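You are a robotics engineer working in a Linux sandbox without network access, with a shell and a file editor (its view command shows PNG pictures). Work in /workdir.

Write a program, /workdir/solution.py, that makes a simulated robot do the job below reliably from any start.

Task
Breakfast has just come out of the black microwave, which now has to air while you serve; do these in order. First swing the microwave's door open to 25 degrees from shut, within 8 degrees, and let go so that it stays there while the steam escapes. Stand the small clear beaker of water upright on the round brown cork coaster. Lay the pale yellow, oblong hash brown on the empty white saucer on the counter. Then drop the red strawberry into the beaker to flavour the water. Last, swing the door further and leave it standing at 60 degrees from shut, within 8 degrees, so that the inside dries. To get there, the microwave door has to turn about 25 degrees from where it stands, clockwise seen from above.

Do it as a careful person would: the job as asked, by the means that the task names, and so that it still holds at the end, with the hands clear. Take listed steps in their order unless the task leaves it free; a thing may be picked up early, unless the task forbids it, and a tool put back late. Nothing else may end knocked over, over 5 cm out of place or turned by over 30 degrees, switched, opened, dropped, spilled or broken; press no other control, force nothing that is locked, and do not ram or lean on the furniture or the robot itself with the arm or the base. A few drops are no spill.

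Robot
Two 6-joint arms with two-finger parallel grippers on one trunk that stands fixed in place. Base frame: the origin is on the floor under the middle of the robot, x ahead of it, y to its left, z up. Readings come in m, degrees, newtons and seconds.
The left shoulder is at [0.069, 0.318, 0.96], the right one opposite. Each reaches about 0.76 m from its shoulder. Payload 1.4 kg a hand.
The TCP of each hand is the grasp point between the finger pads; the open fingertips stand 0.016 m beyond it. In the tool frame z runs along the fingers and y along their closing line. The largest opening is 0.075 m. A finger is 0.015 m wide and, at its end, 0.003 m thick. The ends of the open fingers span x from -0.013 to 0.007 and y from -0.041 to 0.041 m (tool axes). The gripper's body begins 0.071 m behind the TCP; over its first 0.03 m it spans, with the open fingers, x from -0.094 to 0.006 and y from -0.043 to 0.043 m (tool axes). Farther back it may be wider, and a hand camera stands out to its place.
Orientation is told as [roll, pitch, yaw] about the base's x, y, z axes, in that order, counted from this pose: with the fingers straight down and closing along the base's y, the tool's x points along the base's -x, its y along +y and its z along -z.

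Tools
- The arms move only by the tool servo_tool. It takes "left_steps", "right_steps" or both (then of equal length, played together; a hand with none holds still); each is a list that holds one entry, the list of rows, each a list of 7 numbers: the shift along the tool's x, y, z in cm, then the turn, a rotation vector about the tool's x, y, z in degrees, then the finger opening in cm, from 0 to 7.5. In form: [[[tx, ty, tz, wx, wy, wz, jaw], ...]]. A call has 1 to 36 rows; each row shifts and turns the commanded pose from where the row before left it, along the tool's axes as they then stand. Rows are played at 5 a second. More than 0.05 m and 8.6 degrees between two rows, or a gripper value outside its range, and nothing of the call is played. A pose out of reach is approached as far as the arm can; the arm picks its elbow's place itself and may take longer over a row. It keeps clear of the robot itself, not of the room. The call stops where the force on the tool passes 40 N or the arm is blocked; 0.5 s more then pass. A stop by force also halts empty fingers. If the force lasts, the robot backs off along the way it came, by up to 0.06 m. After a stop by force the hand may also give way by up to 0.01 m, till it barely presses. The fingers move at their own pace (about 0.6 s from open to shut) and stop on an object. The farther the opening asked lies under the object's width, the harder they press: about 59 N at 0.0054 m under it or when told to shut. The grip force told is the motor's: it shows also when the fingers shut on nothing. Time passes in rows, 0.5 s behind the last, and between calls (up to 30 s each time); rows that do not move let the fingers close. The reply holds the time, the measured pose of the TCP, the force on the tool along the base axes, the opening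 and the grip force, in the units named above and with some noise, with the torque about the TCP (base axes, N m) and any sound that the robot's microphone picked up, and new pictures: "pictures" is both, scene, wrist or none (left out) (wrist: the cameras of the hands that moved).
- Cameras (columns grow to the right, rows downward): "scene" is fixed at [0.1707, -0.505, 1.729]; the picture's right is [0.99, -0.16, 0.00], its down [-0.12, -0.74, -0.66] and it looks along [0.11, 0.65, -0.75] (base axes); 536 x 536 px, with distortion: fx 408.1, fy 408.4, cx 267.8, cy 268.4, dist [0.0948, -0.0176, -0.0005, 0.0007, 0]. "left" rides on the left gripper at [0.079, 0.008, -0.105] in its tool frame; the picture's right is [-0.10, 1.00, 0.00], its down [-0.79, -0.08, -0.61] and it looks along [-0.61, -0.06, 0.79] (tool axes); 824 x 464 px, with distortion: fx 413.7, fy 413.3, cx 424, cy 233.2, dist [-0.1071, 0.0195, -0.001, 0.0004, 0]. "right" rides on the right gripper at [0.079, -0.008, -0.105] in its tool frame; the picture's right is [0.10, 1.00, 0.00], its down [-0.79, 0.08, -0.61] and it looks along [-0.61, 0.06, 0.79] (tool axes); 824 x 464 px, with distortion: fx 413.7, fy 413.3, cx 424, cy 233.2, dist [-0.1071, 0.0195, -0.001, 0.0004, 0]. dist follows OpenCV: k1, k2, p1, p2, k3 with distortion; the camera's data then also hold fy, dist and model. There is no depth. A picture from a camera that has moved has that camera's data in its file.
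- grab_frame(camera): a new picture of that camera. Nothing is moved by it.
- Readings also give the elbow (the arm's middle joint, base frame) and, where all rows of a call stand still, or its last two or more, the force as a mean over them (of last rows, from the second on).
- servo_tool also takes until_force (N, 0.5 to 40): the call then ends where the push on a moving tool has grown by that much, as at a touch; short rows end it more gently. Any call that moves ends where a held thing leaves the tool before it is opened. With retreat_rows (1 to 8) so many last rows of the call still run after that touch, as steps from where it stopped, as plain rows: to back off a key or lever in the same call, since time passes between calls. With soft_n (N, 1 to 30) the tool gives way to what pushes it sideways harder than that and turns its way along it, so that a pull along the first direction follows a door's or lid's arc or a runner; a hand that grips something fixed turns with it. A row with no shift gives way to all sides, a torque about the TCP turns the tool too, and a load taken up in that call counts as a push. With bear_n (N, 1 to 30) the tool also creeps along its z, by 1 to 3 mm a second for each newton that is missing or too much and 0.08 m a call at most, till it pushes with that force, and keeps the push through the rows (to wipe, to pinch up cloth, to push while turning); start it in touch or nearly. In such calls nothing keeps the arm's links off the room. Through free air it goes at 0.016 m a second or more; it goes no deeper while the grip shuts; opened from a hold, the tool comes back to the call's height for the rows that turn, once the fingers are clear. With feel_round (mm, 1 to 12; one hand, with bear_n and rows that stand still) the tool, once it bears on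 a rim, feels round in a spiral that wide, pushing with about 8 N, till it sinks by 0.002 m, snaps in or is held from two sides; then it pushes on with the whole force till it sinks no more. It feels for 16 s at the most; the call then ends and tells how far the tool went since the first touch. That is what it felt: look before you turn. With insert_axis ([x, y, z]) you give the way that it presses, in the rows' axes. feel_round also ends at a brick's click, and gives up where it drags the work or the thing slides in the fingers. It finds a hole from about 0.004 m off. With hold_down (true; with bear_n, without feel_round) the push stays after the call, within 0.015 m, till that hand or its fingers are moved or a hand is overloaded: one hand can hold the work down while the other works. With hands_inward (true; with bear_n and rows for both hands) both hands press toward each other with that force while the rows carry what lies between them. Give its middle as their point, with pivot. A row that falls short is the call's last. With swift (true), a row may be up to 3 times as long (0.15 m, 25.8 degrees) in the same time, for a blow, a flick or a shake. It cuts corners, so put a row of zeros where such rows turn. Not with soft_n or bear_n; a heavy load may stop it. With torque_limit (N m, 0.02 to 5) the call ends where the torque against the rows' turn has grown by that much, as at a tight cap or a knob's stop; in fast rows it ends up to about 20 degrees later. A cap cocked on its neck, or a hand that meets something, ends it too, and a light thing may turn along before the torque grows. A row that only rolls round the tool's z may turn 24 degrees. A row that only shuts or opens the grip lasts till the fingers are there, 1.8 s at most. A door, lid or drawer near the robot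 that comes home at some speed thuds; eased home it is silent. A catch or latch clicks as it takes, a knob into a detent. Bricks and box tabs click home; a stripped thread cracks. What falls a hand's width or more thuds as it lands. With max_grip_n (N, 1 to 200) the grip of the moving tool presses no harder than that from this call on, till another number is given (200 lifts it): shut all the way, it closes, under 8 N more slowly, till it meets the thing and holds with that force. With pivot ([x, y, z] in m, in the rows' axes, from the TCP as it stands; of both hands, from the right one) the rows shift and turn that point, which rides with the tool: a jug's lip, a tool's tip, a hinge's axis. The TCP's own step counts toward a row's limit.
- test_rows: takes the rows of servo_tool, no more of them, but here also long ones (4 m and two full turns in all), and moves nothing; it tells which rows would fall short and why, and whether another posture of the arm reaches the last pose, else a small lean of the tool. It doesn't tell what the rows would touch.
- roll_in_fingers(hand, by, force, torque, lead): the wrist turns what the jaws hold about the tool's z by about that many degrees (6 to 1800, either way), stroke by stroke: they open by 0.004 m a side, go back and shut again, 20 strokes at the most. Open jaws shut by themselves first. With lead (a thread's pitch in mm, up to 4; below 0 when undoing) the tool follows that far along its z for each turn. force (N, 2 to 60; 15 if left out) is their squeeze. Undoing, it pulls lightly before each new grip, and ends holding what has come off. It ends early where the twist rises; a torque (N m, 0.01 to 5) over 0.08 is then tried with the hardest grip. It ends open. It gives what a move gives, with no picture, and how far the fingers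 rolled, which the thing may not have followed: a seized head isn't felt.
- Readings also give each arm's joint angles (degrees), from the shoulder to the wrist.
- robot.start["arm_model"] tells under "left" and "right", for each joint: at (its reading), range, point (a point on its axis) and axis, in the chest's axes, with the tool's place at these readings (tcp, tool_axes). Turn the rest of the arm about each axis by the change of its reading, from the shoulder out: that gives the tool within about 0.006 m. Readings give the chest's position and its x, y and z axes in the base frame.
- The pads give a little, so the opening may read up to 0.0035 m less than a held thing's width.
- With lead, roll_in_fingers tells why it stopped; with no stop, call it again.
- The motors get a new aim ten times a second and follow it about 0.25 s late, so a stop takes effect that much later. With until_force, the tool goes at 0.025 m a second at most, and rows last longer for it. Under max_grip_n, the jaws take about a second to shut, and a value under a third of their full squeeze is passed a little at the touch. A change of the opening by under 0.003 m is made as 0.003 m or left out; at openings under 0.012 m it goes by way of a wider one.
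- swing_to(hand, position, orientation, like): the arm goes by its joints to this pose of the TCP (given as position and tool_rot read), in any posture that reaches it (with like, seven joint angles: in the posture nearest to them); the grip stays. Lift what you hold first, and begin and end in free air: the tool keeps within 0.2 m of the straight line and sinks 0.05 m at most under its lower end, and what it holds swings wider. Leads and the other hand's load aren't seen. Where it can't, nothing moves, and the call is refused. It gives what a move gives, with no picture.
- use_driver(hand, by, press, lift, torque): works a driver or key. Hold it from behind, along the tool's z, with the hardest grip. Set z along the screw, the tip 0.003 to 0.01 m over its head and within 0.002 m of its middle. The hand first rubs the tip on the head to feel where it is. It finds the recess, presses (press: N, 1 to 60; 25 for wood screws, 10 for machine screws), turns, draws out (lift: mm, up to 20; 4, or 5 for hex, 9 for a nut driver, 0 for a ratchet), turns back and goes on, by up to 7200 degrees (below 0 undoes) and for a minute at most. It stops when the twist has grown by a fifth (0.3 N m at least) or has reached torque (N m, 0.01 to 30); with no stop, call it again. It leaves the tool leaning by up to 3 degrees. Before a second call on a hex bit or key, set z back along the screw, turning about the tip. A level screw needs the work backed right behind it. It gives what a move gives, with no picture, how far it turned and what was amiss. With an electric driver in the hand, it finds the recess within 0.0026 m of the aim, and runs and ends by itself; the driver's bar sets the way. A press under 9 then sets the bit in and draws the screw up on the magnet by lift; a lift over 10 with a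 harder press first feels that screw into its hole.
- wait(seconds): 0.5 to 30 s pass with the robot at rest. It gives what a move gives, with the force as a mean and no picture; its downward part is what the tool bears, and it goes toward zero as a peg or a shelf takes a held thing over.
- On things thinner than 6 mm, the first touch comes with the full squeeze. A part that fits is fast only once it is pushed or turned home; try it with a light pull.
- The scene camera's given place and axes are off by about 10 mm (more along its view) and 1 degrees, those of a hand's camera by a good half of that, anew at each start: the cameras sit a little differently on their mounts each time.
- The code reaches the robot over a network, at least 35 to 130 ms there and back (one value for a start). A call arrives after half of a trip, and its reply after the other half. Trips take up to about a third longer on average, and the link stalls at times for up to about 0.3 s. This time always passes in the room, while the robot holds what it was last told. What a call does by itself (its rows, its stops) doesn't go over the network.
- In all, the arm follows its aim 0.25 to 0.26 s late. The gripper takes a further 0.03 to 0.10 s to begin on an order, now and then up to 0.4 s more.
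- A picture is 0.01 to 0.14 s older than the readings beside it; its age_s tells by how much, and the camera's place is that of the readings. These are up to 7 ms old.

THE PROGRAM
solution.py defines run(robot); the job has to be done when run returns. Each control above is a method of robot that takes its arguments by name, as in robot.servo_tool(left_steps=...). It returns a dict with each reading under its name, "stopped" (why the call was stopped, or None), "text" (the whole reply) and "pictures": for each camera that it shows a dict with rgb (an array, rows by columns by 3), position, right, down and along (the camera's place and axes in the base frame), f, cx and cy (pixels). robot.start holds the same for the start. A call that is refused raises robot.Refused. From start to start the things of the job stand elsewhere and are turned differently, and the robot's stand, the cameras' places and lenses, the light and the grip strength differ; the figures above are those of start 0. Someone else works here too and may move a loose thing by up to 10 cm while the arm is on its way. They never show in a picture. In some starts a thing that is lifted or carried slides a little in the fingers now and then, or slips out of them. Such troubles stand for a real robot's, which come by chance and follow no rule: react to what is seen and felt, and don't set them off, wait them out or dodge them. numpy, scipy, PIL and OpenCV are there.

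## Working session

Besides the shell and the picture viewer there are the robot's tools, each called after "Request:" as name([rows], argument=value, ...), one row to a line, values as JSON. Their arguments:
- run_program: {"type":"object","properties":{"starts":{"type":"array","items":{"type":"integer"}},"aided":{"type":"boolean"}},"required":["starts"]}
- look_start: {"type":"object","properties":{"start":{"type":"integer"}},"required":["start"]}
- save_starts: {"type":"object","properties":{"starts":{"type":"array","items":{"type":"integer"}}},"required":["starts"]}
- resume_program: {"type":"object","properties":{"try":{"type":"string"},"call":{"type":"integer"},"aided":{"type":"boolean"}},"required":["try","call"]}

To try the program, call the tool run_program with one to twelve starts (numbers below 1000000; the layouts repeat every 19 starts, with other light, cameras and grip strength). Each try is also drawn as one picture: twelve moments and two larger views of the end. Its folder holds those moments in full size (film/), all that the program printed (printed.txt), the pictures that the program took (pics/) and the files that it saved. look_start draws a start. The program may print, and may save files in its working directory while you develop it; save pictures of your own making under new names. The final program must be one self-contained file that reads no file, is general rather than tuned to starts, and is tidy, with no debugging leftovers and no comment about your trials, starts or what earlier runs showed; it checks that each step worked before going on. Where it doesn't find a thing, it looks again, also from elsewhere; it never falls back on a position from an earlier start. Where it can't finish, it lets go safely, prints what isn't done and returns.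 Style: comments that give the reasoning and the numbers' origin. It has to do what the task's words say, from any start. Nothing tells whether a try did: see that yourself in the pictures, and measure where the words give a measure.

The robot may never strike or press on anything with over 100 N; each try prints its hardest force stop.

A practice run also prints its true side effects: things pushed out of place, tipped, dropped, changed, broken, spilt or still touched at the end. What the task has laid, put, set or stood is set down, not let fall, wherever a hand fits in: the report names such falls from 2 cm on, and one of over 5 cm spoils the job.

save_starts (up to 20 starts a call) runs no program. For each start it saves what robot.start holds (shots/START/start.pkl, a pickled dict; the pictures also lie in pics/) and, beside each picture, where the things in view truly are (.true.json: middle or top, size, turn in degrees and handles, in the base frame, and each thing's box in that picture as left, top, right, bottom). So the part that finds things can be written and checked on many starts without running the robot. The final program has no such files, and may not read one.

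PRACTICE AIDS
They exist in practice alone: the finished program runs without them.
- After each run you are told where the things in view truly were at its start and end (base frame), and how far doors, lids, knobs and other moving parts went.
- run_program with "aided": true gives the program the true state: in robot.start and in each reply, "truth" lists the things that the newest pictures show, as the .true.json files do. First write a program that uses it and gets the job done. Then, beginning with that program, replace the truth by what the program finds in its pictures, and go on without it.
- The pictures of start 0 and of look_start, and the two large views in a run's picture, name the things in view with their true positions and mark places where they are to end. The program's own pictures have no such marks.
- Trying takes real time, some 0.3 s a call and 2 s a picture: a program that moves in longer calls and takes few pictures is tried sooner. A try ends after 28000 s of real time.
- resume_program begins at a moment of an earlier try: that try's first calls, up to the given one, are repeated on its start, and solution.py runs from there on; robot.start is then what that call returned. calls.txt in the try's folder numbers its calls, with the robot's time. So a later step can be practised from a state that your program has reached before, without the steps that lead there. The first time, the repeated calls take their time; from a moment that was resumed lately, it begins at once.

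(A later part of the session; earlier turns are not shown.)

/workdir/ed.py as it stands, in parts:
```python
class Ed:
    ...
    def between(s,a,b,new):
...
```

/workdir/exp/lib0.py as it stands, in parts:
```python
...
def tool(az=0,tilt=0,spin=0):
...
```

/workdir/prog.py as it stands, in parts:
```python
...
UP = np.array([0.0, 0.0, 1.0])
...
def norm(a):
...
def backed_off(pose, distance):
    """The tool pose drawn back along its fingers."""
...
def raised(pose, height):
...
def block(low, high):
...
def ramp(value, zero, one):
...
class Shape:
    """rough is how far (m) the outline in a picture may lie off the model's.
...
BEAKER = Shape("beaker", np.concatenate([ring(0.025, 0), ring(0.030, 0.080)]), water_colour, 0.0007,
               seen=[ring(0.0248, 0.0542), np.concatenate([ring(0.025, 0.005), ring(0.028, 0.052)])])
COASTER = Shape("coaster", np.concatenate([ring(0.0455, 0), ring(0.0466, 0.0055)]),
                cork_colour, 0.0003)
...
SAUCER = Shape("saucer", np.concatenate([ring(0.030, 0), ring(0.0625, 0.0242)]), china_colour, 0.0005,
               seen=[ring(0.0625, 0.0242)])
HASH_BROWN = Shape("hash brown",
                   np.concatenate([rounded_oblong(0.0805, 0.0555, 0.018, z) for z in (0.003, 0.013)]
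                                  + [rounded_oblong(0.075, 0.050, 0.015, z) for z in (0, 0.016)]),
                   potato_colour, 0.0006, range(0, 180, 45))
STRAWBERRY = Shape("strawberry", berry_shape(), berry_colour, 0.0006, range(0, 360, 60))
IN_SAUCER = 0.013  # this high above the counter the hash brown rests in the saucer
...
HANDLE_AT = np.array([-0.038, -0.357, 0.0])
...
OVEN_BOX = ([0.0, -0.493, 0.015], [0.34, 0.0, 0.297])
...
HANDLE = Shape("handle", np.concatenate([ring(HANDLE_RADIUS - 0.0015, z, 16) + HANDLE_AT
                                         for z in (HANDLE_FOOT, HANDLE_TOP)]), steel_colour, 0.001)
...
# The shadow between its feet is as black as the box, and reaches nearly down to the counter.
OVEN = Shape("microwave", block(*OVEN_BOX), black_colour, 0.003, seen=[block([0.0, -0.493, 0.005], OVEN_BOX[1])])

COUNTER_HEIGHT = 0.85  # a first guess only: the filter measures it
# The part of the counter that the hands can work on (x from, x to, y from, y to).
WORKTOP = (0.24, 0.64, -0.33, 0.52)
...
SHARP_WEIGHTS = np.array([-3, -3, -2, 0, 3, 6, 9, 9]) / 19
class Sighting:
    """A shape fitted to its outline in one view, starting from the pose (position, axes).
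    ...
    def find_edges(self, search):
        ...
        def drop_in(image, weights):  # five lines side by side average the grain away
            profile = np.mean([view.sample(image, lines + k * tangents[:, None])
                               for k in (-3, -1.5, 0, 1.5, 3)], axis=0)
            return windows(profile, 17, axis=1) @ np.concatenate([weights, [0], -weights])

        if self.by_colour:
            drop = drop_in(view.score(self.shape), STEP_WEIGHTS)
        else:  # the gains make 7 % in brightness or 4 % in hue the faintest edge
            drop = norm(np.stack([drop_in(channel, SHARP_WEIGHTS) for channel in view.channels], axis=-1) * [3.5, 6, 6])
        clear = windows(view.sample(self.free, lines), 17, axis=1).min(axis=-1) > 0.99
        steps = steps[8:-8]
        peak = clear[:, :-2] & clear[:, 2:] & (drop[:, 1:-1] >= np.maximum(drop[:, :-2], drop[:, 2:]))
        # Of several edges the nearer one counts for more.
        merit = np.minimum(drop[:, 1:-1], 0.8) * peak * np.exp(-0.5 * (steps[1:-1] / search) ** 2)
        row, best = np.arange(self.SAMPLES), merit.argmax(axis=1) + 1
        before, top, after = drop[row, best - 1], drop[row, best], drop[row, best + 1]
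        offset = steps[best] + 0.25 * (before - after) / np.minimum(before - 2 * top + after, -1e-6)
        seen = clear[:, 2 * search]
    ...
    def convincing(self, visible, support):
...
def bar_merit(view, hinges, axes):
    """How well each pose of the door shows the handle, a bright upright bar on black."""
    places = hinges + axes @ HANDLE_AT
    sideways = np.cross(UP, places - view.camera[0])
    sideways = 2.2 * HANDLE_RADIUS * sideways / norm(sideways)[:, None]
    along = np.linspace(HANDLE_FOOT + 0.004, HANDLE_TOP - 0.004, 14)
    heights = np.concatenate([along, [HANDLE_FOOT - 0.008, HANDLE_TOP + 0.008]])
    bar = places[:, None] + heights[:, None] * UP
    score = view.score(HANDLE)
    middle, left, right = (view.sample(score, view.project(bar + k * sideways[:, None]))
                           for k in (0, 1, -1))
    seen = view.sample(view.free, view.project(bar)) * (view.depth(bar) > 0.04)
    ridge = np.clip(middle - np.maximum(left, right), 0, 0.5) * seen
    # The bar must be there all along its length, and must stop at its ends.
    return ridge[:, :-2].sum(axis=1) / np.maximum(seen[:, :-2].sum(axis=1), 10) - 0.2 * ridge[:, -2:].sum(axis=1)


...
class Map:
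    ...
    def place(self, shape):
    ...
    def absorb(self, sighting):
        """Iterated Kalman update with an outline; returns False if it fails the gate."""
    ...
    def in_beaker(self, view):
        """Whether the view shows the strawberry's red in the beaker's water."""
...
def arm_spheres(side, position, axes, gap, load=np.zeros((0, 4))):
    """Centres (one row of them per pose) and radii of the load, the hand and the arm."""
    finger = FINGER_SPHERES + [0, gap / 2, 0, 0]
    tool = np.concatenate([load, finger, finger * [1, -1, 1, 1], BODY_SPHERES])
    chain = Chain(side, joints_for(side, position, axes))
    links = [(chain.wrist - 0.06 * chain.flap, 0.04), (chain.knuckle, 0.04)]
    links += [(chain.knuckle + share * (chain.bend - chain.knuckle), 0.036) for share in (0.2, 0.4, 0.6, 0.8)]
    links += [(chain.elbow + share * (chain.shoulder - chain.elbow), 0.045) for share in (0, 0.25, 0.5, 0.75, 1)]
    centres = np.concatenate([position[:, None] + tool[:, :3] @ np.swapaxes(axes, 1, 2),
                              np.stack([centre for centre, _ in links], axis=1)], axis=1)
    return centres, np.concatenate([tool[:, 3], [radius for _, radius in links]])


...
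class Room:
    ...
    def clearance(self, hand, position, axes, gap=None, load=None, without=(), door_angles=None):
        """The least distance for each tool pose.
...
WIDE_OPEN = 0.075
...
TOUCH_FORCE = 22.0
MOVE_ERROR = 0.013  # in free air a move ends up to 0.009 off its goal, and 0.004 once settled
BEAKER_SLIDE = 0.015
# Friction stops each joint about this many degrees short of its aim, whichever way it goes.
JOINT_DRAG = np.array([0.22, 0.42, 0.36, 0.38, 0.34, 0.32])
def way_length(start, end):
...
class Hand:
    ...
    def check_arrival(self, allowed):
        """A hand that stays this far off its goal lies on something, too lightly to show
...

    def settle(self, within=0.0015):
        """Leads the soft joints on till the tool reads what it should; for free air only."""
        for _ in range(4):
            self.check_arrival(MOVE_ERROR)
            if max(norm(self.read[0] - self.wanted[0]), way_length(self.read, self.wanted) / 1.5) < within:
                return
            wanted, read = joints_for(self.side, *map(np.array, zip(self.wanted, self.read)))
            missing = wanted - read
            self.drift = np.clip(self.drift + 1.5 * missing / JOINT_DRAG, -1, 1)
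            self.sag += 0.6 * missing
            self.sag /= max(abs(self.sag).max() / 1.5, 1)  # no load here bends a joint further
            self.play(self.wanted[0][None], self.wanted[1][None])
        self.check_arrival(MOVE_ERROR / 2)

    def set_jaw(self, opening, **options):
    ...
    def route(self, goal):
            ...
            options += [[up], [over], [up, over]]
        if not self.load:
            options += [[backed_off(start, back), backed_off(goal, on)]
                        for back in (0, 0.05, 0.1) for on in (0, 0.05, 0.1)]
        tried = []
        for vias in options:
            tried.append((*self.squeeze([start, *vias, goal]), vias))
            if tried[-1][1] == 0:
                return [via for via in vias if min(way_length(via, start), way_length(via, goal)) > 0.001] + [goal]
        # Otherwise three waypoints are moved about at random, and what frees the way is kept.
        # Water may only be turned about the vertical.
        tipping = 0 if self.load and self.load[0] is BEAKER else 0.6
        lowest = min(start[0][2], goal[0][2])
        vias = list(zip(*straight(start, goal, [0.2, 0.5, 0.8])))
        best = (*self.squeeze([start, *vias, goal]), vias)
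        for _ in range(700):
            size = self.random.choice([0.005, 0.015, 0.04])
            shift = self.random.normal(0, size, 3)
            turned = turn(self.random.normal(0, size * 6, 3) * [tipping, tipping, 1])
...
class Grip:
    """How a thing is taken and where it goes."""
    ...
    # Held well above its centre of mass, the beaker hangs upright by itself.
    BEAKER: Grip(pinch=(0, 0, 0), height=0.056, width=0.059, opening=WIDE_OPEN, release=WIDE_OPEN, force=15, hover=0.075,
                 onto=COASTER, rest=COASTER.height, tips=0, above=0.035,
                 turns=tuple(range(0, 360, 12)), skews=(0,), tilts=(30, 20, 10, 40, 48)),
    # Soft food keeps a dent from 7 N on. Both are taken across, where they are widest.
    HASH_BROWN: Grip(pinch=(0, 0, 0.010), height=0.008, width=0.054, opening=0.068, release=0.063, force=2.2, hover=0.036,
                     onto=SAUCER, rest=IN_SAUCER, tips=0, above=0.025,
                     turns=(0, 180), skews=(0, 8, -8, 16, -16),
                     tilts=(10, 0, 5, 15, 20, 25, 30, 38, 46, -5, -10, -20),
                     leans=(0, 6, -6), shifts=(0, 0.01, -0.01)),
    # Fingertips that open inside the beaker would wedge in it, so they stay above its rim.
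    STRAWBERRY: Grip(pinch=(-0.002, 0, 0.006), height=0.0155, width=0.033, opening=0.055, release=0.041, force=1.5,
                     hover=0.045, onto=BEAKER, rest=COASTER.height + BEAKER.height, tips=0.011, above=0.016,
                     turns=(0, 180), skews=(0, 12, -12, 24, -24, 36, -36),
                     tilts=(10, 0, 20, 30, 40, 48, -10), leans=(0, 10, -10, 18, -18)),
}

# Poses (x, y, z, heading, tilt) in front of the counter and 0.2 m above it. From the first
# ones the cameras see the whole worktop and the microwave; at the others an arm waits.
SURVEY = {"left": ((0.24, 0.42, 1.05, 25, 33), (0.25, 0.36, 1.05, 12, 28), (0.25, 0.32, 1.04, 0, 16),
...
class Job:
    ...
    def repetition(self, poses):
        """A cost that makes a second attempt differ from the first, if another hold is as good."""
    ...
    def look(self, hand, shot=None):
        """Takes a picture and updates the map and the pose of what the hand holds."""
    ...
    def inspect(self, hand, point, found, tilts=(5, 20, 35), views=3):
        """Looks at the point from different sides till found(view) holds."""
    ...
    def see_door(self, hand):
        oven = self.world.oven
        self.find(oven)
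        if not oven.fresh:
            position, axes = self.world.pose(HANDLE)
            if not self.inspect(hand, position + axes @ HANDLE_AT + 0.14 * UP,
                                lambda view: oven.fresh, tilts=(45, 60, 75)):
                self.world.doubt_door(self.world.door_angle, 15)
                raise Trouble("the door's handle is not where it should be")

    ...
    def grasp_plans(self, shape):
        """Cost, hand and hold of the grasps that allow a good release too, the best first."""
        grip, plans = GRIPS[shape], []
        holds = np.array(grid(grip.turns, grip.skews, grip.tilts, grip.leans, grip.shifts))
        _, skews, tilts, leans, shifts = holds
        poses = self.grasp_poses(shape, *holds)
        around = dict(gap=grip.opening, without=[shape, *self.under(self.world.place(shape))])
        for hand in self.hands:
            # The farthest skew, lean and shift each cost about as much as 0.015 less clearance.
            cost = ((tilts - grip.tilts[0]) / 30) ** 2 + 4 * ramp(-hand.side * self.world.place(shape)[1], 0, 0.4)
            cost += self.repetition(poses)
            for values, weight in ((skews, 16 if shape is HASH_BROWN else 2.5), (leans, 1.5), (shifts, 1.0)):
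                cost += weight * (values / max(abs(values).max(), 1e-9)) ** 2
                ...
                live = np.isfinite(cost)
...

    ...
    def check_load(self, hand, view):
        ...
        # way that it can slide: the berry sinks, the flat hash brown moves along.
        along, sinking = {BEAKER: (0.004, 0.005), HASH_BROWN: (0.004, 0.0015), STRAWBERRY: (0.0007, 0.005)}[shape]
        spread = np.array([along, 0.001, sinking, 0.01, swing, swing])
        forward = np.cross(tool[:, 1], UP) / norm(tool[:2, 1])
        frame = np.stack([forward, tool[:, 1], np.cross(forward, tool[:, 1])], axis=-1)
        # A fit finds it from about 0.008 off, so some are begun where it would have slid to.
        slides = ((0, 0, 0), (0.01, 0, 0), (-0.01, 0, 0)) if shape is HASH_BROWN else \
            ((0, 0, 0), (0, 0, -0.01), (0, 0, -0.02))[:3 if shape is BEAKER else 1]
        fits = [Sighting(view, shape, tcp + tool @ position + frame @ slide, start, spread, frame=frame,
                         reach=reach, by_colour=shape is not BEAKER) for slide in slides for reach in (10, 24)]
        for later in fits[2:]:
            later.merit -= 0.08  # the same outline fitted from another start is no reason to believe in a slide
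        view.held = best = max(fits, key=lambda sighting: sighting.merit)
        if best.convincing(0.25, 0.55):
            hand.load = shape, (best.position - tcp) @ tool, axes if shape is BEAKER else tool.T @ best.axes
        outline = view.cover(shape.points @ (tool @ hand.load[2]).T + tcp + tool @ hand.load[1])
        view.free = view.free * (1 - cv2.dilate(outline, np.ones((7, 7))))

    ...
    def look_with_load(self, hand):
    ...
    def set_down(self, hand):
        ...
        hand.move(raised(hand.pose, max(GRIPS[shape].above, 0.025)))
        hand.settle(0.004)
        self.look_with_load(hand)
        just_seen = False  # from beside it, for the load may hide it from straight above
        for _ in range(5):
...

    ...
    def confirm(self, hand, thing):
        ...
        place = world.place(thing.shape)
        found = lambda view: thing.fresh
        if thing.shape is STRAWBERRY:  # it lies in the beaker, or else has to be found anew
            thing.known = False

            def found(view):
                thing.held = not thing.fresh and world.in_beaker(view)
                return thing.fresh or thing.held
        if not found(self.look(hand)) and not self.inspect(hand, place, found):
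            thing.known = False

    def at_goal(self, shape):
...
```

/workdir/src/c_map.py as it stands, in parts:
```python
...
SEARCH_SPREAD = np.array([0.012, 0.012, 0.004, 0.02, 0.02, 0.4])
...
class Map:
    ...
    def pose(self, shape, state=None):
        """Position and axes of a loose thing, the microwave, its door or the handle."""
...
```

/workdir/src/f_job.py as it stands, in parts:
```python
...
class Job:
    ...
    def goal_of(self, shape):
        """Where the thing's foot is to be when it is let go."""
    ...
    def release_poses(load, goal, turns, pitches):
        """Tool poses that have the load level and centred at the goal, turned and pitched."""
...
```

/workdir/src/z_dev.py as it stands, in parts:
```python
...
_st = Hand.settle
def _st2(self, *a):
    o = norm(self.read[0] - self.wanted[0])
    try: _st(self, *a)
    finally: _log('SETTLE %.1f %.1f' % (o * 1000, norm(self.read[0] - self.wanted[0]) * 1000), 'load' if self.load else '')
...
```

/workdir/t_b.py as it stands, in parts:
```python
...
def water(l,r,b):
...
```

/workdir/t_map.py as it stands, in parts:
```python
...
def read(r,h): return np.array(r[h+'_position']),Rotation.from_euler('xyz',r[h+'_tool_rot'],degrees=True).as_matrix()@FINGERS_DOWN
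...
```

```bash
cd /workdir && cat src/c_map.py
```

```text
# ---------------------------------------------------------------------------------- map

# How far an outline may be shifted and turned (rad) from where it is first tried.
SEARCH_SPREAD = np.array([0.012, 0.012, 0.004, 0.02, 0.02, 0.4])


class Thing:
    """What is known of a thing; slot indexes its x, y and heading in the filter's state."""

    def __init__(self, shape, slot):
        self.shape, self.slot, self.name = shape, slot, shape.name
        self.known = False  # whether the state holds its place
        self.held = False  # by a hand or, the strawberry, by the beaker
        self.fresh = False  # whether the newest picture showed it
        self.lift = 0.0  # of its foot above the counter


class Map:
    """Kalman filter over the counter's height, both arms' errors and the things' places."""
    # Outline points of one thing share their errors (blur, shadow, a rough model), so all of
    # them together count as this many measurements.
    POINTS_PER_OUTLINE = 8
    # A sighting that needs the state changed by over 5 standard deviations shows a moved thing.
    GATE = 25.0

    def __init__(self):
        self.state, spread = np.array([COUNTER_HEIGHT]), [0.008]

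        def new_slot(spreads):
            spread.extend(spreads)
            self.state = np.append(self.state, np.zeros(len(spreads)))
            return np.arange(len(spread) - len(spreads), len(spread))

        self.arm_slots = {side: new_slot([1.0] * (ERROR_TERMS + 6)) for side in (1, -1)}
        self.things = {shape: Thing(shape, new_slot([0, 0, 0])) for shape in LOOSE_THINGS}
        self.oven = Thing(OVEN, new_slot([0, 0, 0, 0]))  # the fourth is the door's angle
        self.covariance = np.diag(np.square(spread))
        self.looked_from = {side: (np.zeros(3), np.eye(3)) for side in (1, -1)}
        self.counter_colour = {}  # of each side's camera

    @property
    def level(self):
        return self.state[0]

    @property
    def door_angle(self):
        return self.state[self.oven.slot[3]]

    def heading(self, thing):
        return self.state[thing.slot[2]]

    def pose(self, shape, state=None):
        """Position and axes of a loose thing, the microwave, its door or the handle."""
        state = self.state if state is None else state
        thing = self.things.get(shape, self.oven)
        x, y, heading = state[thing.slot[:3]]
        if shape in (DOOR, HANDLE):
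            heading -= state[thing.slot[3]]
        return np.array([x, y, state[0] + thing.lift]), about_z(heading)

    def place(self, shape):
        return self.pose(shape)[0]

    def points(self, shape):
        position, axes = self.pose(shape)
        return shape.points @ axes.T + position

    def standing(self):
        """The loose things whose place on the counter is known."""
        return [thing for thing in self.things.values() if thing.known and not thing.held]

    def reset(self, slot, values, spreads):
        """Forgets what was known of these entries of the state."""
        self.state[slot] = values
        self.covariance[slot, :] = self.covariance[:, slot] = 0
        self.covariance[slot, slot] = np.square(spreads)

    def put(self, thing, position, heading, spread):
        turnable = len(thing.shape.headings) > 1
        self.reset(thing.slot, [position[0], position[1], heading * turnable],
                   [spread, spread, 30 * turnable])
        thing.known, thing.held = True, False

    def doubt_door(self, angle, spread):
        self.reset(self.oven.slot[3:], [angle], [spread])
        self.oven.fresh = False

    # ------------------------------------------------------------------ the arms' errors

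    def fading(self, side, position, axes):
        """How much of the local error at the last picture still holds at these poses."""
        then = self.looked_from[side]
        way = norm(position - then[0]) + 0.1 * norm(turn_between(then[1], axes))
        return np.exp(-0.5 * (way / LOCAL_RANGE) ** 2)

    def error_matrix(self, side, position, axes):
        position, axes = np.reshape(position, (-1, 3)), np.reshape(axes, (-1, 3, 3))
        chain = Chain(side, joints_for(side, position, axes))
        local = self.fading(side, position, axes)[:, None, None] * np.diag(LOCAL_SPREAD)
        return np.concatenate([error_terms(side, chain), local], axis=2)

    def error(self, side, position, axes):
        error = self.error_matrix(side, position, axes) @ self.state[self.arm_slots[side]]
        return error.reshape(np.shape(position)[:-1] + (6,))

    def true_pose(self, side, position, axes):
        """Where the tool is when it reads these poses."""
        error = self.error(side, position, axes)
        return position + error[..., 3:], turn(error[..., :3]) @ axes

    def read_pose(self, side, position, axes):
        """What the tool reads when it is at these poses."""
        read = position, axes
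        for _ in range(3):
            error = self.error(side, *read)
            read = position - error[..., 3:], turn(-error[..., :3]) @ axes
        return read

    # ------------------------------------------------------------------------- pictures

    def open_view(self, side, read, mount, picture, gap):
        """Prepares a picture taken at the read pose of the tool."""
        local = self.arm_slots[side][-6:]
        kept = self.fading(side, *read)
        self.state[local] *= kept
        self.covariance[local, :] *= kept
        self.covariance[:, local] *= kept
        # The small extra stands for friction and for the picture being a little old.
        self.covariance[local, local] += 1 - kept ** 2 + 0.03
        self.looked_from[side] = read
        matrix = self.error_matrix(side, *read)[0]

        def camera_at(state):
            error = matrix @ state[self.arm_slots[side]]
            axes = turn(error[:3]) @ read[1]
            return read[0] + error[3:] + axes @ mount[0], axes @ mount[1]

        view = View(picture, gap, side, camera_at)
        view.camera = camera_at(self.state)
        view.mask_hand(mount)
        x, y = grid(np.arange(0.32, 0.48, 0.006), np.arange(-0.25, 0.75, 0.006))
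        counter = np.stack([x, y, self.level + 0 * x], axis=-1)
        for thing in self.standing():
            counter = counter[norm((counter - self.place(thing.shape))[:, :2])
                              > thing.shape.radius + 0.01]
        self.counter_colour.setdefault(side, view.take_colours(counter, self.counter_colour.get(side)))
        return view

    def absorb(self, sighting):
        """Iterated Kalman update with an outline; returns False if it fails the gate."""
        view, shape = sighting.view, sighting.shape
        thing = self.things.get(shape, self.oven)
        used = np.concatenate([[0], self.arm_slots[view.side], thing.slot])
        noise = sighting.tolerance ** 2 * max(len(sighting.local) / self.POINTS_PER_OUTLINE, 1)

        def residuals(state):
            return sighting.residuals(*self.pose(shape, state), view.camera_at(state))

        state = self.state
        for _ in range(3):
            now = residuals(state)
            slopes = np.zeros((len(now), len(state)))
            for index, nudged in zip(used, state + 1e-5 * np.eye(len(state))[used]):
                slopes[:, index] = (residuals(nudged) - now) / 1e-5
            cross = self.covariance @ slopes.T
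            expected = slopes @ cross + noise * np.eye(len(now))
            weights = np.linalg.solve(expected, slopes @ (state - self.state) - now)
            state = self.state + cross @ weights
        sighting.surprise = weights @ slopes @ cross @ weights
        if sighting.surprise > self.GATE:
            return False
        self.state = state
        self.covariance = self.covariance - cross @ np.linalg.solve(expected, cross.T)
        self.covariance = (self.covariance + self.covariance.T) / 2
        view.camera = view.camera_at(state)
        view.sightings.append(sighting)
        return True

    def hidden(self, view, shape):
        """Mask of the known things that stand before this one; flat dishes hide nothing."""
        def distance(other):
            return norm(self.place(other) + other.height * UP - view.camera[0])

        mask = np.zeros(view.free.shape, np.uint8)
        if shape in self.things:
            for other in self.standing():
                if other.shape not in (shape, *DISHES) and (
                        not self.things[shape].known or distance(other.shape) < distance(shape)
                        or (shape in DISHES and other.lift > 0)):
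                    mask |= view.cover(self.points(other.shape))
        return cv2.dilate(mask, np.ones((5, 5)))

    def sight(self, view, shape, position, headings, **options):
        """The best outline near the position, of those begun at the given headings."""
        spread = SEARCH_SPREAD * [1, 1, 1, 1, 1, len(shape.headings) > 1]
        hidden = self.hidden(view, shape)
        sightings = [Sighting(view, shape, position, about_z(heading), spread, hidden, **options)
                     for heading in headings]
        return max(sightings, key=lambda sighting: sighting.merit)

    def follow(self, view, thing):
        """Finds a known thing where it is expected, or marks it as lost if it plainly isn't."""
        shape = thing.shape
        sighting = self.sight(view, shape, self.place(shape), [self.heading(thing)])
        if shape is STRAWBERRY and sighting.convincing(0.8, 0.4):
            # Seen end on, the berry is round: such a view may have got its heading wrong,
            # and may itself only overrule a heading that fits much worse.
            other = self.sight(view, shape, sighting.position, shape.headings)
            turned = norm(turn_between(other.axes, self.pose(shape)[1])) > 0.5
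            sight = other.position - view.camera[0]
            end_on = abs(sight @ other.axes[:, 0]) > 0.6 * norm(sight)
            if turned and other.merit > sighting.merit + (0.2 if end_on else 0.06):
                self.put(thing, self.place(shape), heading_of(other.axes), 0.006)
                sighting = other
        # Past a load only a short piece of outline shows, and then nearly all of it has to fit.
        thing.fresh = (sighting.convincing(0.35, 0.6) or sighting.convincing(0.2, 0.9)) and self.absorb(sighting)
        # The berry is red in any shade, and so small that clutter has edges to fit it.
        if not thing.fresh and sighting.visible >= 0.35 and shape is not STRAWBERRY:
            shaded = self.sight(view, shape, self.place(shape), [self.heading(thing)], by_colour=False)
            thing.fresh = shaded.convincing(0.35, 0.6) and self.absorb(shaded)
        return sighting

    def discover(self, view, thing, support):
        """Searches the whole picture for a thing that is new, lost or not where it was."""
        shape = thing.shape
        places = [place + self.lift_at(shape, place) * UP for place in likely_places(view, shape, self.level)
                  if view.steepness(place) > 24]
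        # These places are good to about 0.01 m, which is many pixels from nearby.
        sightings = [self.sight(view, shape, place, shape.headings,
                                reach=int(np.clip(0.01 * view.picture["f"] / view.depth(place), 12, 30)))
                     for place in places]
        sightings = [sighting for sighting in sightings if sighting.convincing(0.7, support)]
        if not sightings:
            return
        best = max(sightings, key=lambda sighting: sighting.merit)
        if thing.known:
            # It may be where it was, and only the arm's error was larger than expected.
            same = self.sight(view, shape, best.position, [self.heading(thing)])
            if same.convincing(0.7, 0.6) and self.absorb(same):
                thing.fresh = True
                return
        before = self.state.copy(), self.covariance.copy(), thing.known, thing.lift
        self.put(thing, best.position, heading_of(best.axes), 0.05)
        thing.lift = self.lift_at(shape, best.position)
        thing.fresh = self.absorb(best)
        if not thing.fresh:
            self.state, self.covariance, thing.known, thing.lift = before

    def lift_at(self, shape, position):
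        """Height above the counter of what would carry the shape at the position."""
        for dish, reach, height in ((COASTER, COASTER.radius, COASTER.height),
                                    (SAUCER, 0.04, IN_SAUCER)):
            if shape not in DISHES and self.things[dish].known \
                    and norm((position - self.place(dish))[:2]) < reach:
                return height
        return 0.0

    def in_beaker(self, view):
        """Whether the view shows the strawberry's red in the beaker's water."""
        water = view.cover(BEAKER.seen + self.place(BEAKER)) * view.free
        red = (view.channels[1] > 0.35) & (view.channels[2] > -0.25)
        view.redness = (red * water).sum() / max(water.sum(), 1)
        return view.redness > 0.03  # the berry fills about 0.09 of it, and nothing else is that red

    def door_doubt(self):
        return np.sqrt(self.covariance[self.oven.slot[3], self.oven.slot[3]])

    def sight_handle(self, view):
        """The handle, where it stands bright before the black door, or None."""
        if self.oven.known:
            doubt = 3 * self.door_doubt()
            # From nearby, the arm's error alone can shift the bar by its own width.
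            angles, aside = grid(np.linspace(-doubt, doubt, 1 + 2 * int(doubt / 0.4)),
                                 np.linspace(-0.015, 0.015, 13))
            axes = about_z(self.heading(self.oven) - self.door_angle - angles)
            hinges = self.place(OVEN) + aside[:, None] * axes[..., 1]
            weights = 1 - 0.2 * (angles / max(doubt, 1)) ** 2 - 0.1 * (aside / 0.015) ** 2  # the nearer, the likelier
        else:
            # The door is shut at first and faces the robot roughly, somewhere at its left.
            feet = grid(np.arange(0.3, 0.6, 0.006), np.arange(0.3, 0.7, 0.003), [self.level])
            hinges = np.stack(feet, axis=-1) - HANDLE_AT
            axes = np.broadcast_to(np.eye(3), (len(hinges), 3, 3))
            weights = front_merit(view, hinges)
        merit = weights * bar_merit(view, hinges, axes)
        best = merit.argmax()
        if merit[best] > 0.1:  # a plain bar gives 0.5
            return Sighting(view, HANDLE, hinges[best], axes[best], SEARCH_SPREAD * [1, 1, 1, 1, 1, 0], reach=9)
        return None

    def sight_door(self, view):
        """The dark outline of the door (while shut, of the whole box) that fits best."""
        shape = OVEN if self.door_angle < 1 else DOOR
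        hinge, axes = self.pose(shape)
        count = int(2.5 * self.door_doubt() / 1.5)  # 1.5 degrees move the free edge by 0.01 m
        spread = SEARCH_SPREAD * [1, 1, 1, 0, 0, 0.08]
        return max((Sighting(view, shape, hinge, about_z(1.5 * step) @ axes, spread, reach=16)
                    for step in range(-count, count + 1)), key=lambda sighting: sighting.merit)

    def follow_microwave(self, view):
        """Measures the door's angle by its handle and by its outline."""
        oven = self.oven
        if not oven.known and view.camera[0][1] < 0.2:  # from far aside, its distance can't be told
            return
        handle = self.sight_handle(view)
        if handle and handle.convincing(0.3 if oven.known else 0.6, 0.7):
            if not oven.known:
                self.reset(oven.slot, [*handle.position[:2], 0, 0], [0.05, 0.05, 4.0, 0.0])
            oven.fresh = self.absorb(handle)
            oven.known = oven.known or oven.fresh
        if oven.known:
            body = self.sight_door(view)
            if body.convincing(0.15 if oven.fresh else 0.25, 0.55):
                oven.fresh = (self.absorb(body) and self.door_doubt() < 1.2) or oven.fresh

    def take_in(self, view):
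        """Updates the map with all that the picture shows."""
        for thing in [*self.things.values(), self.oven]:
            thing.fresh = False
            if thing.known:  # half a millimetre for what the shape's model gets wrong
                self.covariance[thing.slot[:2], thing.slot[:2]] += 0.0005 ** 2
        loose = [thing for thing in self.things.values() if not thing.held]
        missed = []
        for thing in loose:
            # Seen more flatly than this, a dish is a sliver that fits any bright line.
            if thing.known and view.steepness(self.place(thing.shape)) > 17:
                sighting = self.follow(view, thing)
                if sighting.visible > 0.7 and sighting.filled < 0.2:
                    missed.append(thing)
        for thing in loose:
            if not thing.fresh:  # it takes more to move a thing whose place isn't seen empty
                self.discover(view, thing, 0.72 if thing in missed or not thing.known else 0.85)
        for thing in missed:
            if not thing.fresh:  # once more, now that the other things have fixed the camera
                sighting = self.follow(view, thing)
                thing.known = thing.fresh or sighting.visible <= 0.7 or sighting.filled >= 0.2
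        self.follow_microwave(view)
```

```bash
cd /workdir && cat ed.py && awk 'length>110{print FILENAME": "FNR": "length}' src/[a-f]_*.py | wc -l; awk 'length>112{print FILENAME": "FNR": "length}' src/[a-f]_*.py; python -m pyflakes prog.py 2>&1 | head; grep -h SETTLE runs/021_*/log.txt | awk '{k=($4=="load")?"load":"free"; n[k]++; if($2>m[k])m[k]=$2; if($3>a[k])a[k]=$3} END{for(k in n)print k,n[k],m[k],a[k]}'; grep -h SETTLE runs/021_*/log.txt | sort -k2 -n -r | head -12; grep -h -c -E 'leant|reach' runs/021_*/log.txt
```

```text
class Ed:
    def __init__(s,f): s.p='/workdir/src/'+f;s.s=open(s.p).read()
    def __call__(s,a,b):
        assert s.s.count(a)==1,(s.s.count(a),a)
        s.s=s.s.replace(a,b);open(s.p,'w').write(s.s);return s
    def between(s,a,b,new):
        i=s.s.index(a);j=s.s.index(b,i) if b else len(s.s);s.s=s.s[:i]+new+s.s[j:];open(s.p,'w').write(s.s);return s
17
src/b_vision.py: 110: 113
src/b_vision.py: 337: 120
src/b_vision.py: 407: 113
src/c_map.py: 216: 113
src/c_map.py: 277: 118
src/d_room.py: 118: 113
src/e_hand.py: 260: 115
src/f_job.py: 29: 121
src/f_job.py: 33: 122
src/f_job.py: 39: 115
src/f_job.py: 325: 114
src/f_job.py: 418: 114
python3.13: No module named pyflakes
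load 48 14.2 3.7
free 58 7.7 2.3
SETTLE 14.2 1.9 load
SETTLE 11.1 1.0 load
SETTLE 10.3 1.8 load
SETTLE 8.4 1.5 load
SETTLE 8.2 0.7 load
SETTLE 8.1 2.5 load
SETTLE 8.0 1.0 load
SETTLE 7.7 1.6 
SETTLE 7.5 1.6 load
SETTLE 7.0 0.2 
SETTLE 6.8 1.3 load
SETTLE 6.2 1.6 load
0
0
0
0
0
```

```bash
cd /workdir && cp -r src /workdir/exp/src_before_tidy && cat > tmp_a.py <<'EOF'
from ed import Ed
e=Ed('e_hand.py')
e('''    def settle(self, within=0.0015):
        """Leads the soft joints on till the tool reads what it should; for free air only."""
        for _ in range(4):
            self.check_arrival(MOVE_ERROR)
''','''    def settle(self, within=0.0015, allowed=MOVE_ERROR):
        """Leads the soft joints on till the tool reads what it should; for free air only."""
        for _ in range(4):
            self.check_arrival(allowed)
''')
e('        self.check_arrival(MOVE_ERROR / 2)\n','        self.check_arrival(allowed / 2)\n')
e('''                return [via for via in vias if min(way_length(via, start), way_length(via, goal)) > 0.001] + [goal]
''','''                return [via for via in vias
                        if min(way_length(via, start), way_length(via, goal)) > 0.001] + [goal]
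''')
e('''MOVE_ERROR = 0.013  # in free air a move ends up to 0.009 off its goal, and 0.004 once settled
BEAKER_SLIDE = 0.015
''','''MOVE_ERROR = 0.013  # the soft joints leave a free move up to about a centimetre off its goal
BEAKER_SLIDE = 0.015  # how far the smooth beaker may sink in the fingers between two looks
''')
e=Ed('f_job.py')
e('''        hand.settle(0.004)
        self.look_with_load(hand)
''','''        hand.settle(0.004, allowed=2 * MOVE_ERROR)  # the joints give under the new weight
        self.look_with_load(hand)
''')
e.between('''    BEAKER: Grip(''','''# Poses (x, y, z, heading''','''    BEAKER: Grip(pinch=(0, 0, 0), height=0.056, width=0.059, opening=WIDE_OPEN, release=WIDE_OPEN,
                 force=15, hover=0.075, onto=COASTER, rest=COASTER.height, tips=0, above=0.035,
                 turns=tuple(range(0, 360, 12)), skews=(0,), tilts=(30, 20, 10, 40, 48)),
    # Soft food keeps a dent from 7 N on. Both are taken across, where they are widest.
    HASH_BROWN: Grip(pinch=(0, 0, 0.010), height=0.008, width=0.054, opening=0.068, release=0.063,
                     force=2.2, hover=0.036, onto=SAUCER, rest=IN_SAUCER, tips=0, above=0.025,
                     turns=(0, 180), skews=(0, 8, -8, 16, -16),
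                     tilts=(10, 0, 5, 15, 20, 25, 30, 38, 46, -5, -10, -20),
                     leans=(0, 6, -6), shifts=(0, 0.01, -0.01)),
    # Fingertips that open inside the beaker would wedge in it, so they stay above its rim.
    STRAWBERRY: Grip(pinch=(-0.002, 0, 0.006), height=0.0155, width=0.033, opening=0.055, release=0.041,
                     force=1.5, hover=0.045, onto=BEAKER, rest=COASTER.height + BEAKER.height,
                     tips=0.011, above=0.016,
                     turns=(0, 180), skews=(0, 12, -12, 24, -24, 36, -36),
                     tilts=(10, 0, 20, 30, 40, 48, -10), leans=(0, 10, -10, 18, -18)),
}

''')
e('''            # The farthest skew, lean and shift each cost about as much as 0.015 less clearance.
            cost = ((tilts - grip.tilts[0]) / 30) ** 2 + 4 * ramp(-hand.side * self.world.place(shape)[1], 0, 0.4)
            cost += self.repetition(poses)
''','''            across = ramp(-hand.side * self.world.place(shape)[1], 0, 0.4)  # into the other arm's half
            cost = ((tilts - grip.tilts[0]) / 30) ** 2 + 4 * across + self.repetition(poses)
            # The farthest skew, lean and shift each cost about as much as 0.015 less clearance;
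            # but skewed fingers would twist the wide hash brown.
''')
e.between('''        along, sinking = {BEAKER''','''        if best.convincing(0.25, 0.55):''','''        along, sinking = {BEAKER: (0.004, 0.005), HASH_BROWN: (0.004, 0.0015),
                          STRAWBERRY: (0.0007, 0.005)}[shape]
        spread = np.array([along, 0.001, sinking, 0.01, swing, swing])
        forward = np.cross(tool[:, 1], UP) / norm(tool[:2, 1])
        frame = np.stack([forward, tool[:, 1], np.cross(forward, tool[:, 1])], axis=-1)
        # A fit finds it from about 0.008 off, so some are begun where it would have slid to.
        slides = {BEAKER: [(0, 0, -0.01), (0, 0, -0.02)], HASH_BROWN: [(0.01, 0, 0), (-0.01, 0, 0)],
                  STRAWBERRY: []}[shape]
        fits = [Sighting(view, shape, tcp + tool @ position + frame @ slide, start, spread, frame=frame,
                         reach=reach, by_colour=shape is not BEAKER)
                for slide in [(0, 0, 0), *slides] for reach in (10, 24)]
        for slid in fits[2:]:  # a slide is believed only if it fits clearly better
            slid.merit -= 0.08
        best = max(fits, key=lambda sighting: sighting.merit)
''')
e.between('''        found = lambda view: thing.fresh
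''','''        if not found(self.look(hand))''','''        if thing.shape is STRAWBERRY:  # it lies in the beaker, or else has to be found anew
            thing.known = False

        def found(view):
            if thing.shape is STRAWBERRY:
                thing.held = not thing.fresh and world.in_beaker(view)
            return thing.fresh or thing.held

''')
e('''            if not self.inspect(hand, position + axes @ HANDLE_AT + 0.14 * UP,
                                lambda view: oven.fresh, tilts=(45, 60, 75)):''','''            if not self.inspect(hand, position + axes @ HANDLE_AT + 0.14 * UP,
                                lambda view: oven.fresh, tilts=(45, 60, 75)):''')
e=Ed('c_map.py')
e('''        sighting.surprise = weights @ slopes @ cross @ weights
        if sighting.surprise > self.GATE:
''','''        surprise = weights @ slopes @ cross @ weights
        if surprise > self.GATE:
''')
e('''        view.redness = (red * water).sum() / max(water.sum(), 1)
        return view.redness > 0.03  # the berry fills about 0.09 of it, and nothing else is that red
''','''        share = (red * water).sum() / max(water.sum(), 1)
        return share > 0.03  # the berry fills about 0.09 of it, and nothing else is that red
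''')
e('''        thing.fresh = (sighting.convincing(0.35, 0.6) or sighting.convincing(0.2, 0.9)) and self.absorb(sighting)
''','''        fits = sighting.convincing(0.35, 0.6) or sighting.convincing(0.2, 0.9)
        thing.fresh = fits and self.absorb(sighting)
''')
e('''            weights = 1 - 0.2 * (angles / max(doubt, 1)) ** 2 - 0.1 * (aside / 0.015) ** 2  # the nearer, the likelier
''','''            # The nearer to what is expected, the likelier.
            weights = 1 - 0.2 * (angles / max(doubt, 1)) ** 2 - 0.1 * (aside / 0.015) ** 2
''')
e=Ed('b_vision.py')
e('''OVEN = Shape("microwave", block(*OVEN_BOX), black_colour, 0.003, seen=[block([0.0, -0.493, 0.005], OVEN_BOX[1])])
''','''OVEN = Shape("microwave", block(*OVEN_BOX), black_colour, 0.003,
             seen=[block([0.0, -0.493, 0.005], OVEN_BOX[1])])
''')
e('''            drop = norm(np.stack([drop_in(channel, SHARP_WEIGHTS) for channel in view.channels], axis=-1) * [3.5, 6, 6])
''','''            drops = [drop_in(channel, SHARP_WEIGHTS) for channel in view.channels]
            drop = norm(np.stack(drops, axis=-1) * [3.5, 6, 6])
''')
e('''    return ridge[:, :-2].sum(axis=1) / np.maximum(seen[:, :-2].sum(axis=1), 10) - 0.2 * ridge[:, -2:].sum(axis=1)
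''','''    present = ridge[:, :-2].sum(axis=1) / np.maximum(seen[:, :-2].sum(axis=1), 10)
    return present - 0.2 * ridge[:, -2:].sum(axis=1)
''')
e('''    x, y = np.arange(WORKTOP[0] - 0.1, WORKTOP[1] + 0.1, step), \\
        np.arange(WORKTOP[2] - 0.1, WORKTOP[3] + 0.1, step)
''','''    x = np.arange(WORKTOP[0] - 0.1, WORKTOP[1] + 0.1, step)
    y = np.arange(WORKTOP[2] - 0.1, WORKTOP[3] + 0.1, step)
''')
e=Ed('d_room.py')
e('''    links += [(chain.elbow + share * (chain.shoulder - chain.elbow), 0.045) for share in (0, 0.25, 0.5, 0.75, 1)]
''','''    links += [(chain.elbow + share * (chain.shoulder - chain.elbow), 0.045) for share in np.linspace(0, 1, 5)]
''')
e=Ed('z_dev.py')
e('''def _st2(self, *a):''','''def _st2(self, *a, **k):''')
e('''_st(self, *a)''','''_st(self, *a, **k)''')
EOF
python tmp_a.py && cat > build.py <<'EOF'
import glob,sys
parts=[f for f in sorted(glob.glob('/workdir/src/[a-y]_*.py'))]
def text(dev,tail=True):
    s='\n\n'.join(open(f).read().rstrip('\n')+'\n' for f in parts+(['/workdir/src/z_dev.py'] if dev and tail else []))
    if dev:
        for a,b in (('        best = max(fits,','        view.held = best = max(fits,'),('        surprise = weights','        sighting.surprise = surprise = weights'),('        share = (red * water)','        view.redness = share = (red * water)')):
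            assert s.count(a)==1,a
            s=s.replace(a,b)
    return s
open('/workdir/prog.py','w').write(text(True,False))
if len(sys.argv)>1: open('/workdir/solution.py','w').write(text(sys.argv[1]=='dev'))
EOF
python build.py dev && python -c "import solution" && awk 'length>110{print FILENAME": "FNR": "$0}' src/[a-f]_*.py
```

```text
src/c_map.py: 289:             return Sighting(view, HANDLE, hinges[best], axes[best], SEARCH_SPREAD * [1, 1, 1, 1, 1, 0], reach=9)
src/f_job.py: 331:             for weight, pose in ((1, poses), (0.3, raised(poses, 0.02)), (0.3, backed_off(poses, grip.hover))):
src/f_job.py: 516:                 elif norm((release[0] - hand.pose[0])[:2]) < 0.012 and release[0][2] < hand.pose[0][2] - 0.008:
```

```bash
cd /workdir && cat > tmp_a.py <<'EOF'
from ed import Ed
e=Ed('c_map.py')
e('''            return Sighting(view, HANDLE, hinges[best], axes[best], SEARCH_SPREAD * [1, 1, 1, 1, 1, 0], reach=9)
''','''            spread = SEARCH_SPREAD * [1, 1, 1, 1, 1, 0]
            return Sighting(view, HANDLE, hinges[best], axes[best], spread, reach=9)
''')
e=Ed('f_job.py')
e('''            for weight, pose in ((1, poses), (0.3, raised(poses, 0.02)), (0.3, backed_off(poses, grip.hover))):
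''','''            for weight, pose in ((1, poses), (0.3, raised(poses, 0.02)),
                                 (0.3, backed_off(poses, grip.hover))):
''')
e('''                    release = self.release_poses(hand.load, self.goal_of(shape), *plan)
                if not (onto.fresh''','''                    release = self.release_poses(hand.load, self.goal_of(shape), *plan)
                    way = release[0] - hand.pose[0]
                if not (onto.fresh''')
e('''                elif norm((release[0] - hand.pose[0])[:2]) < 0.012 and release[0][2] < hand.pose[0][2] - 0.008:
''','''                elif norm(way[:2]) < 0.012 and way[2] < -0.008:  # the rest is straight down
''')
EOF
python tmp_a.py && python build.py dev && python -c "import solution"
```

```text
(no output)
```

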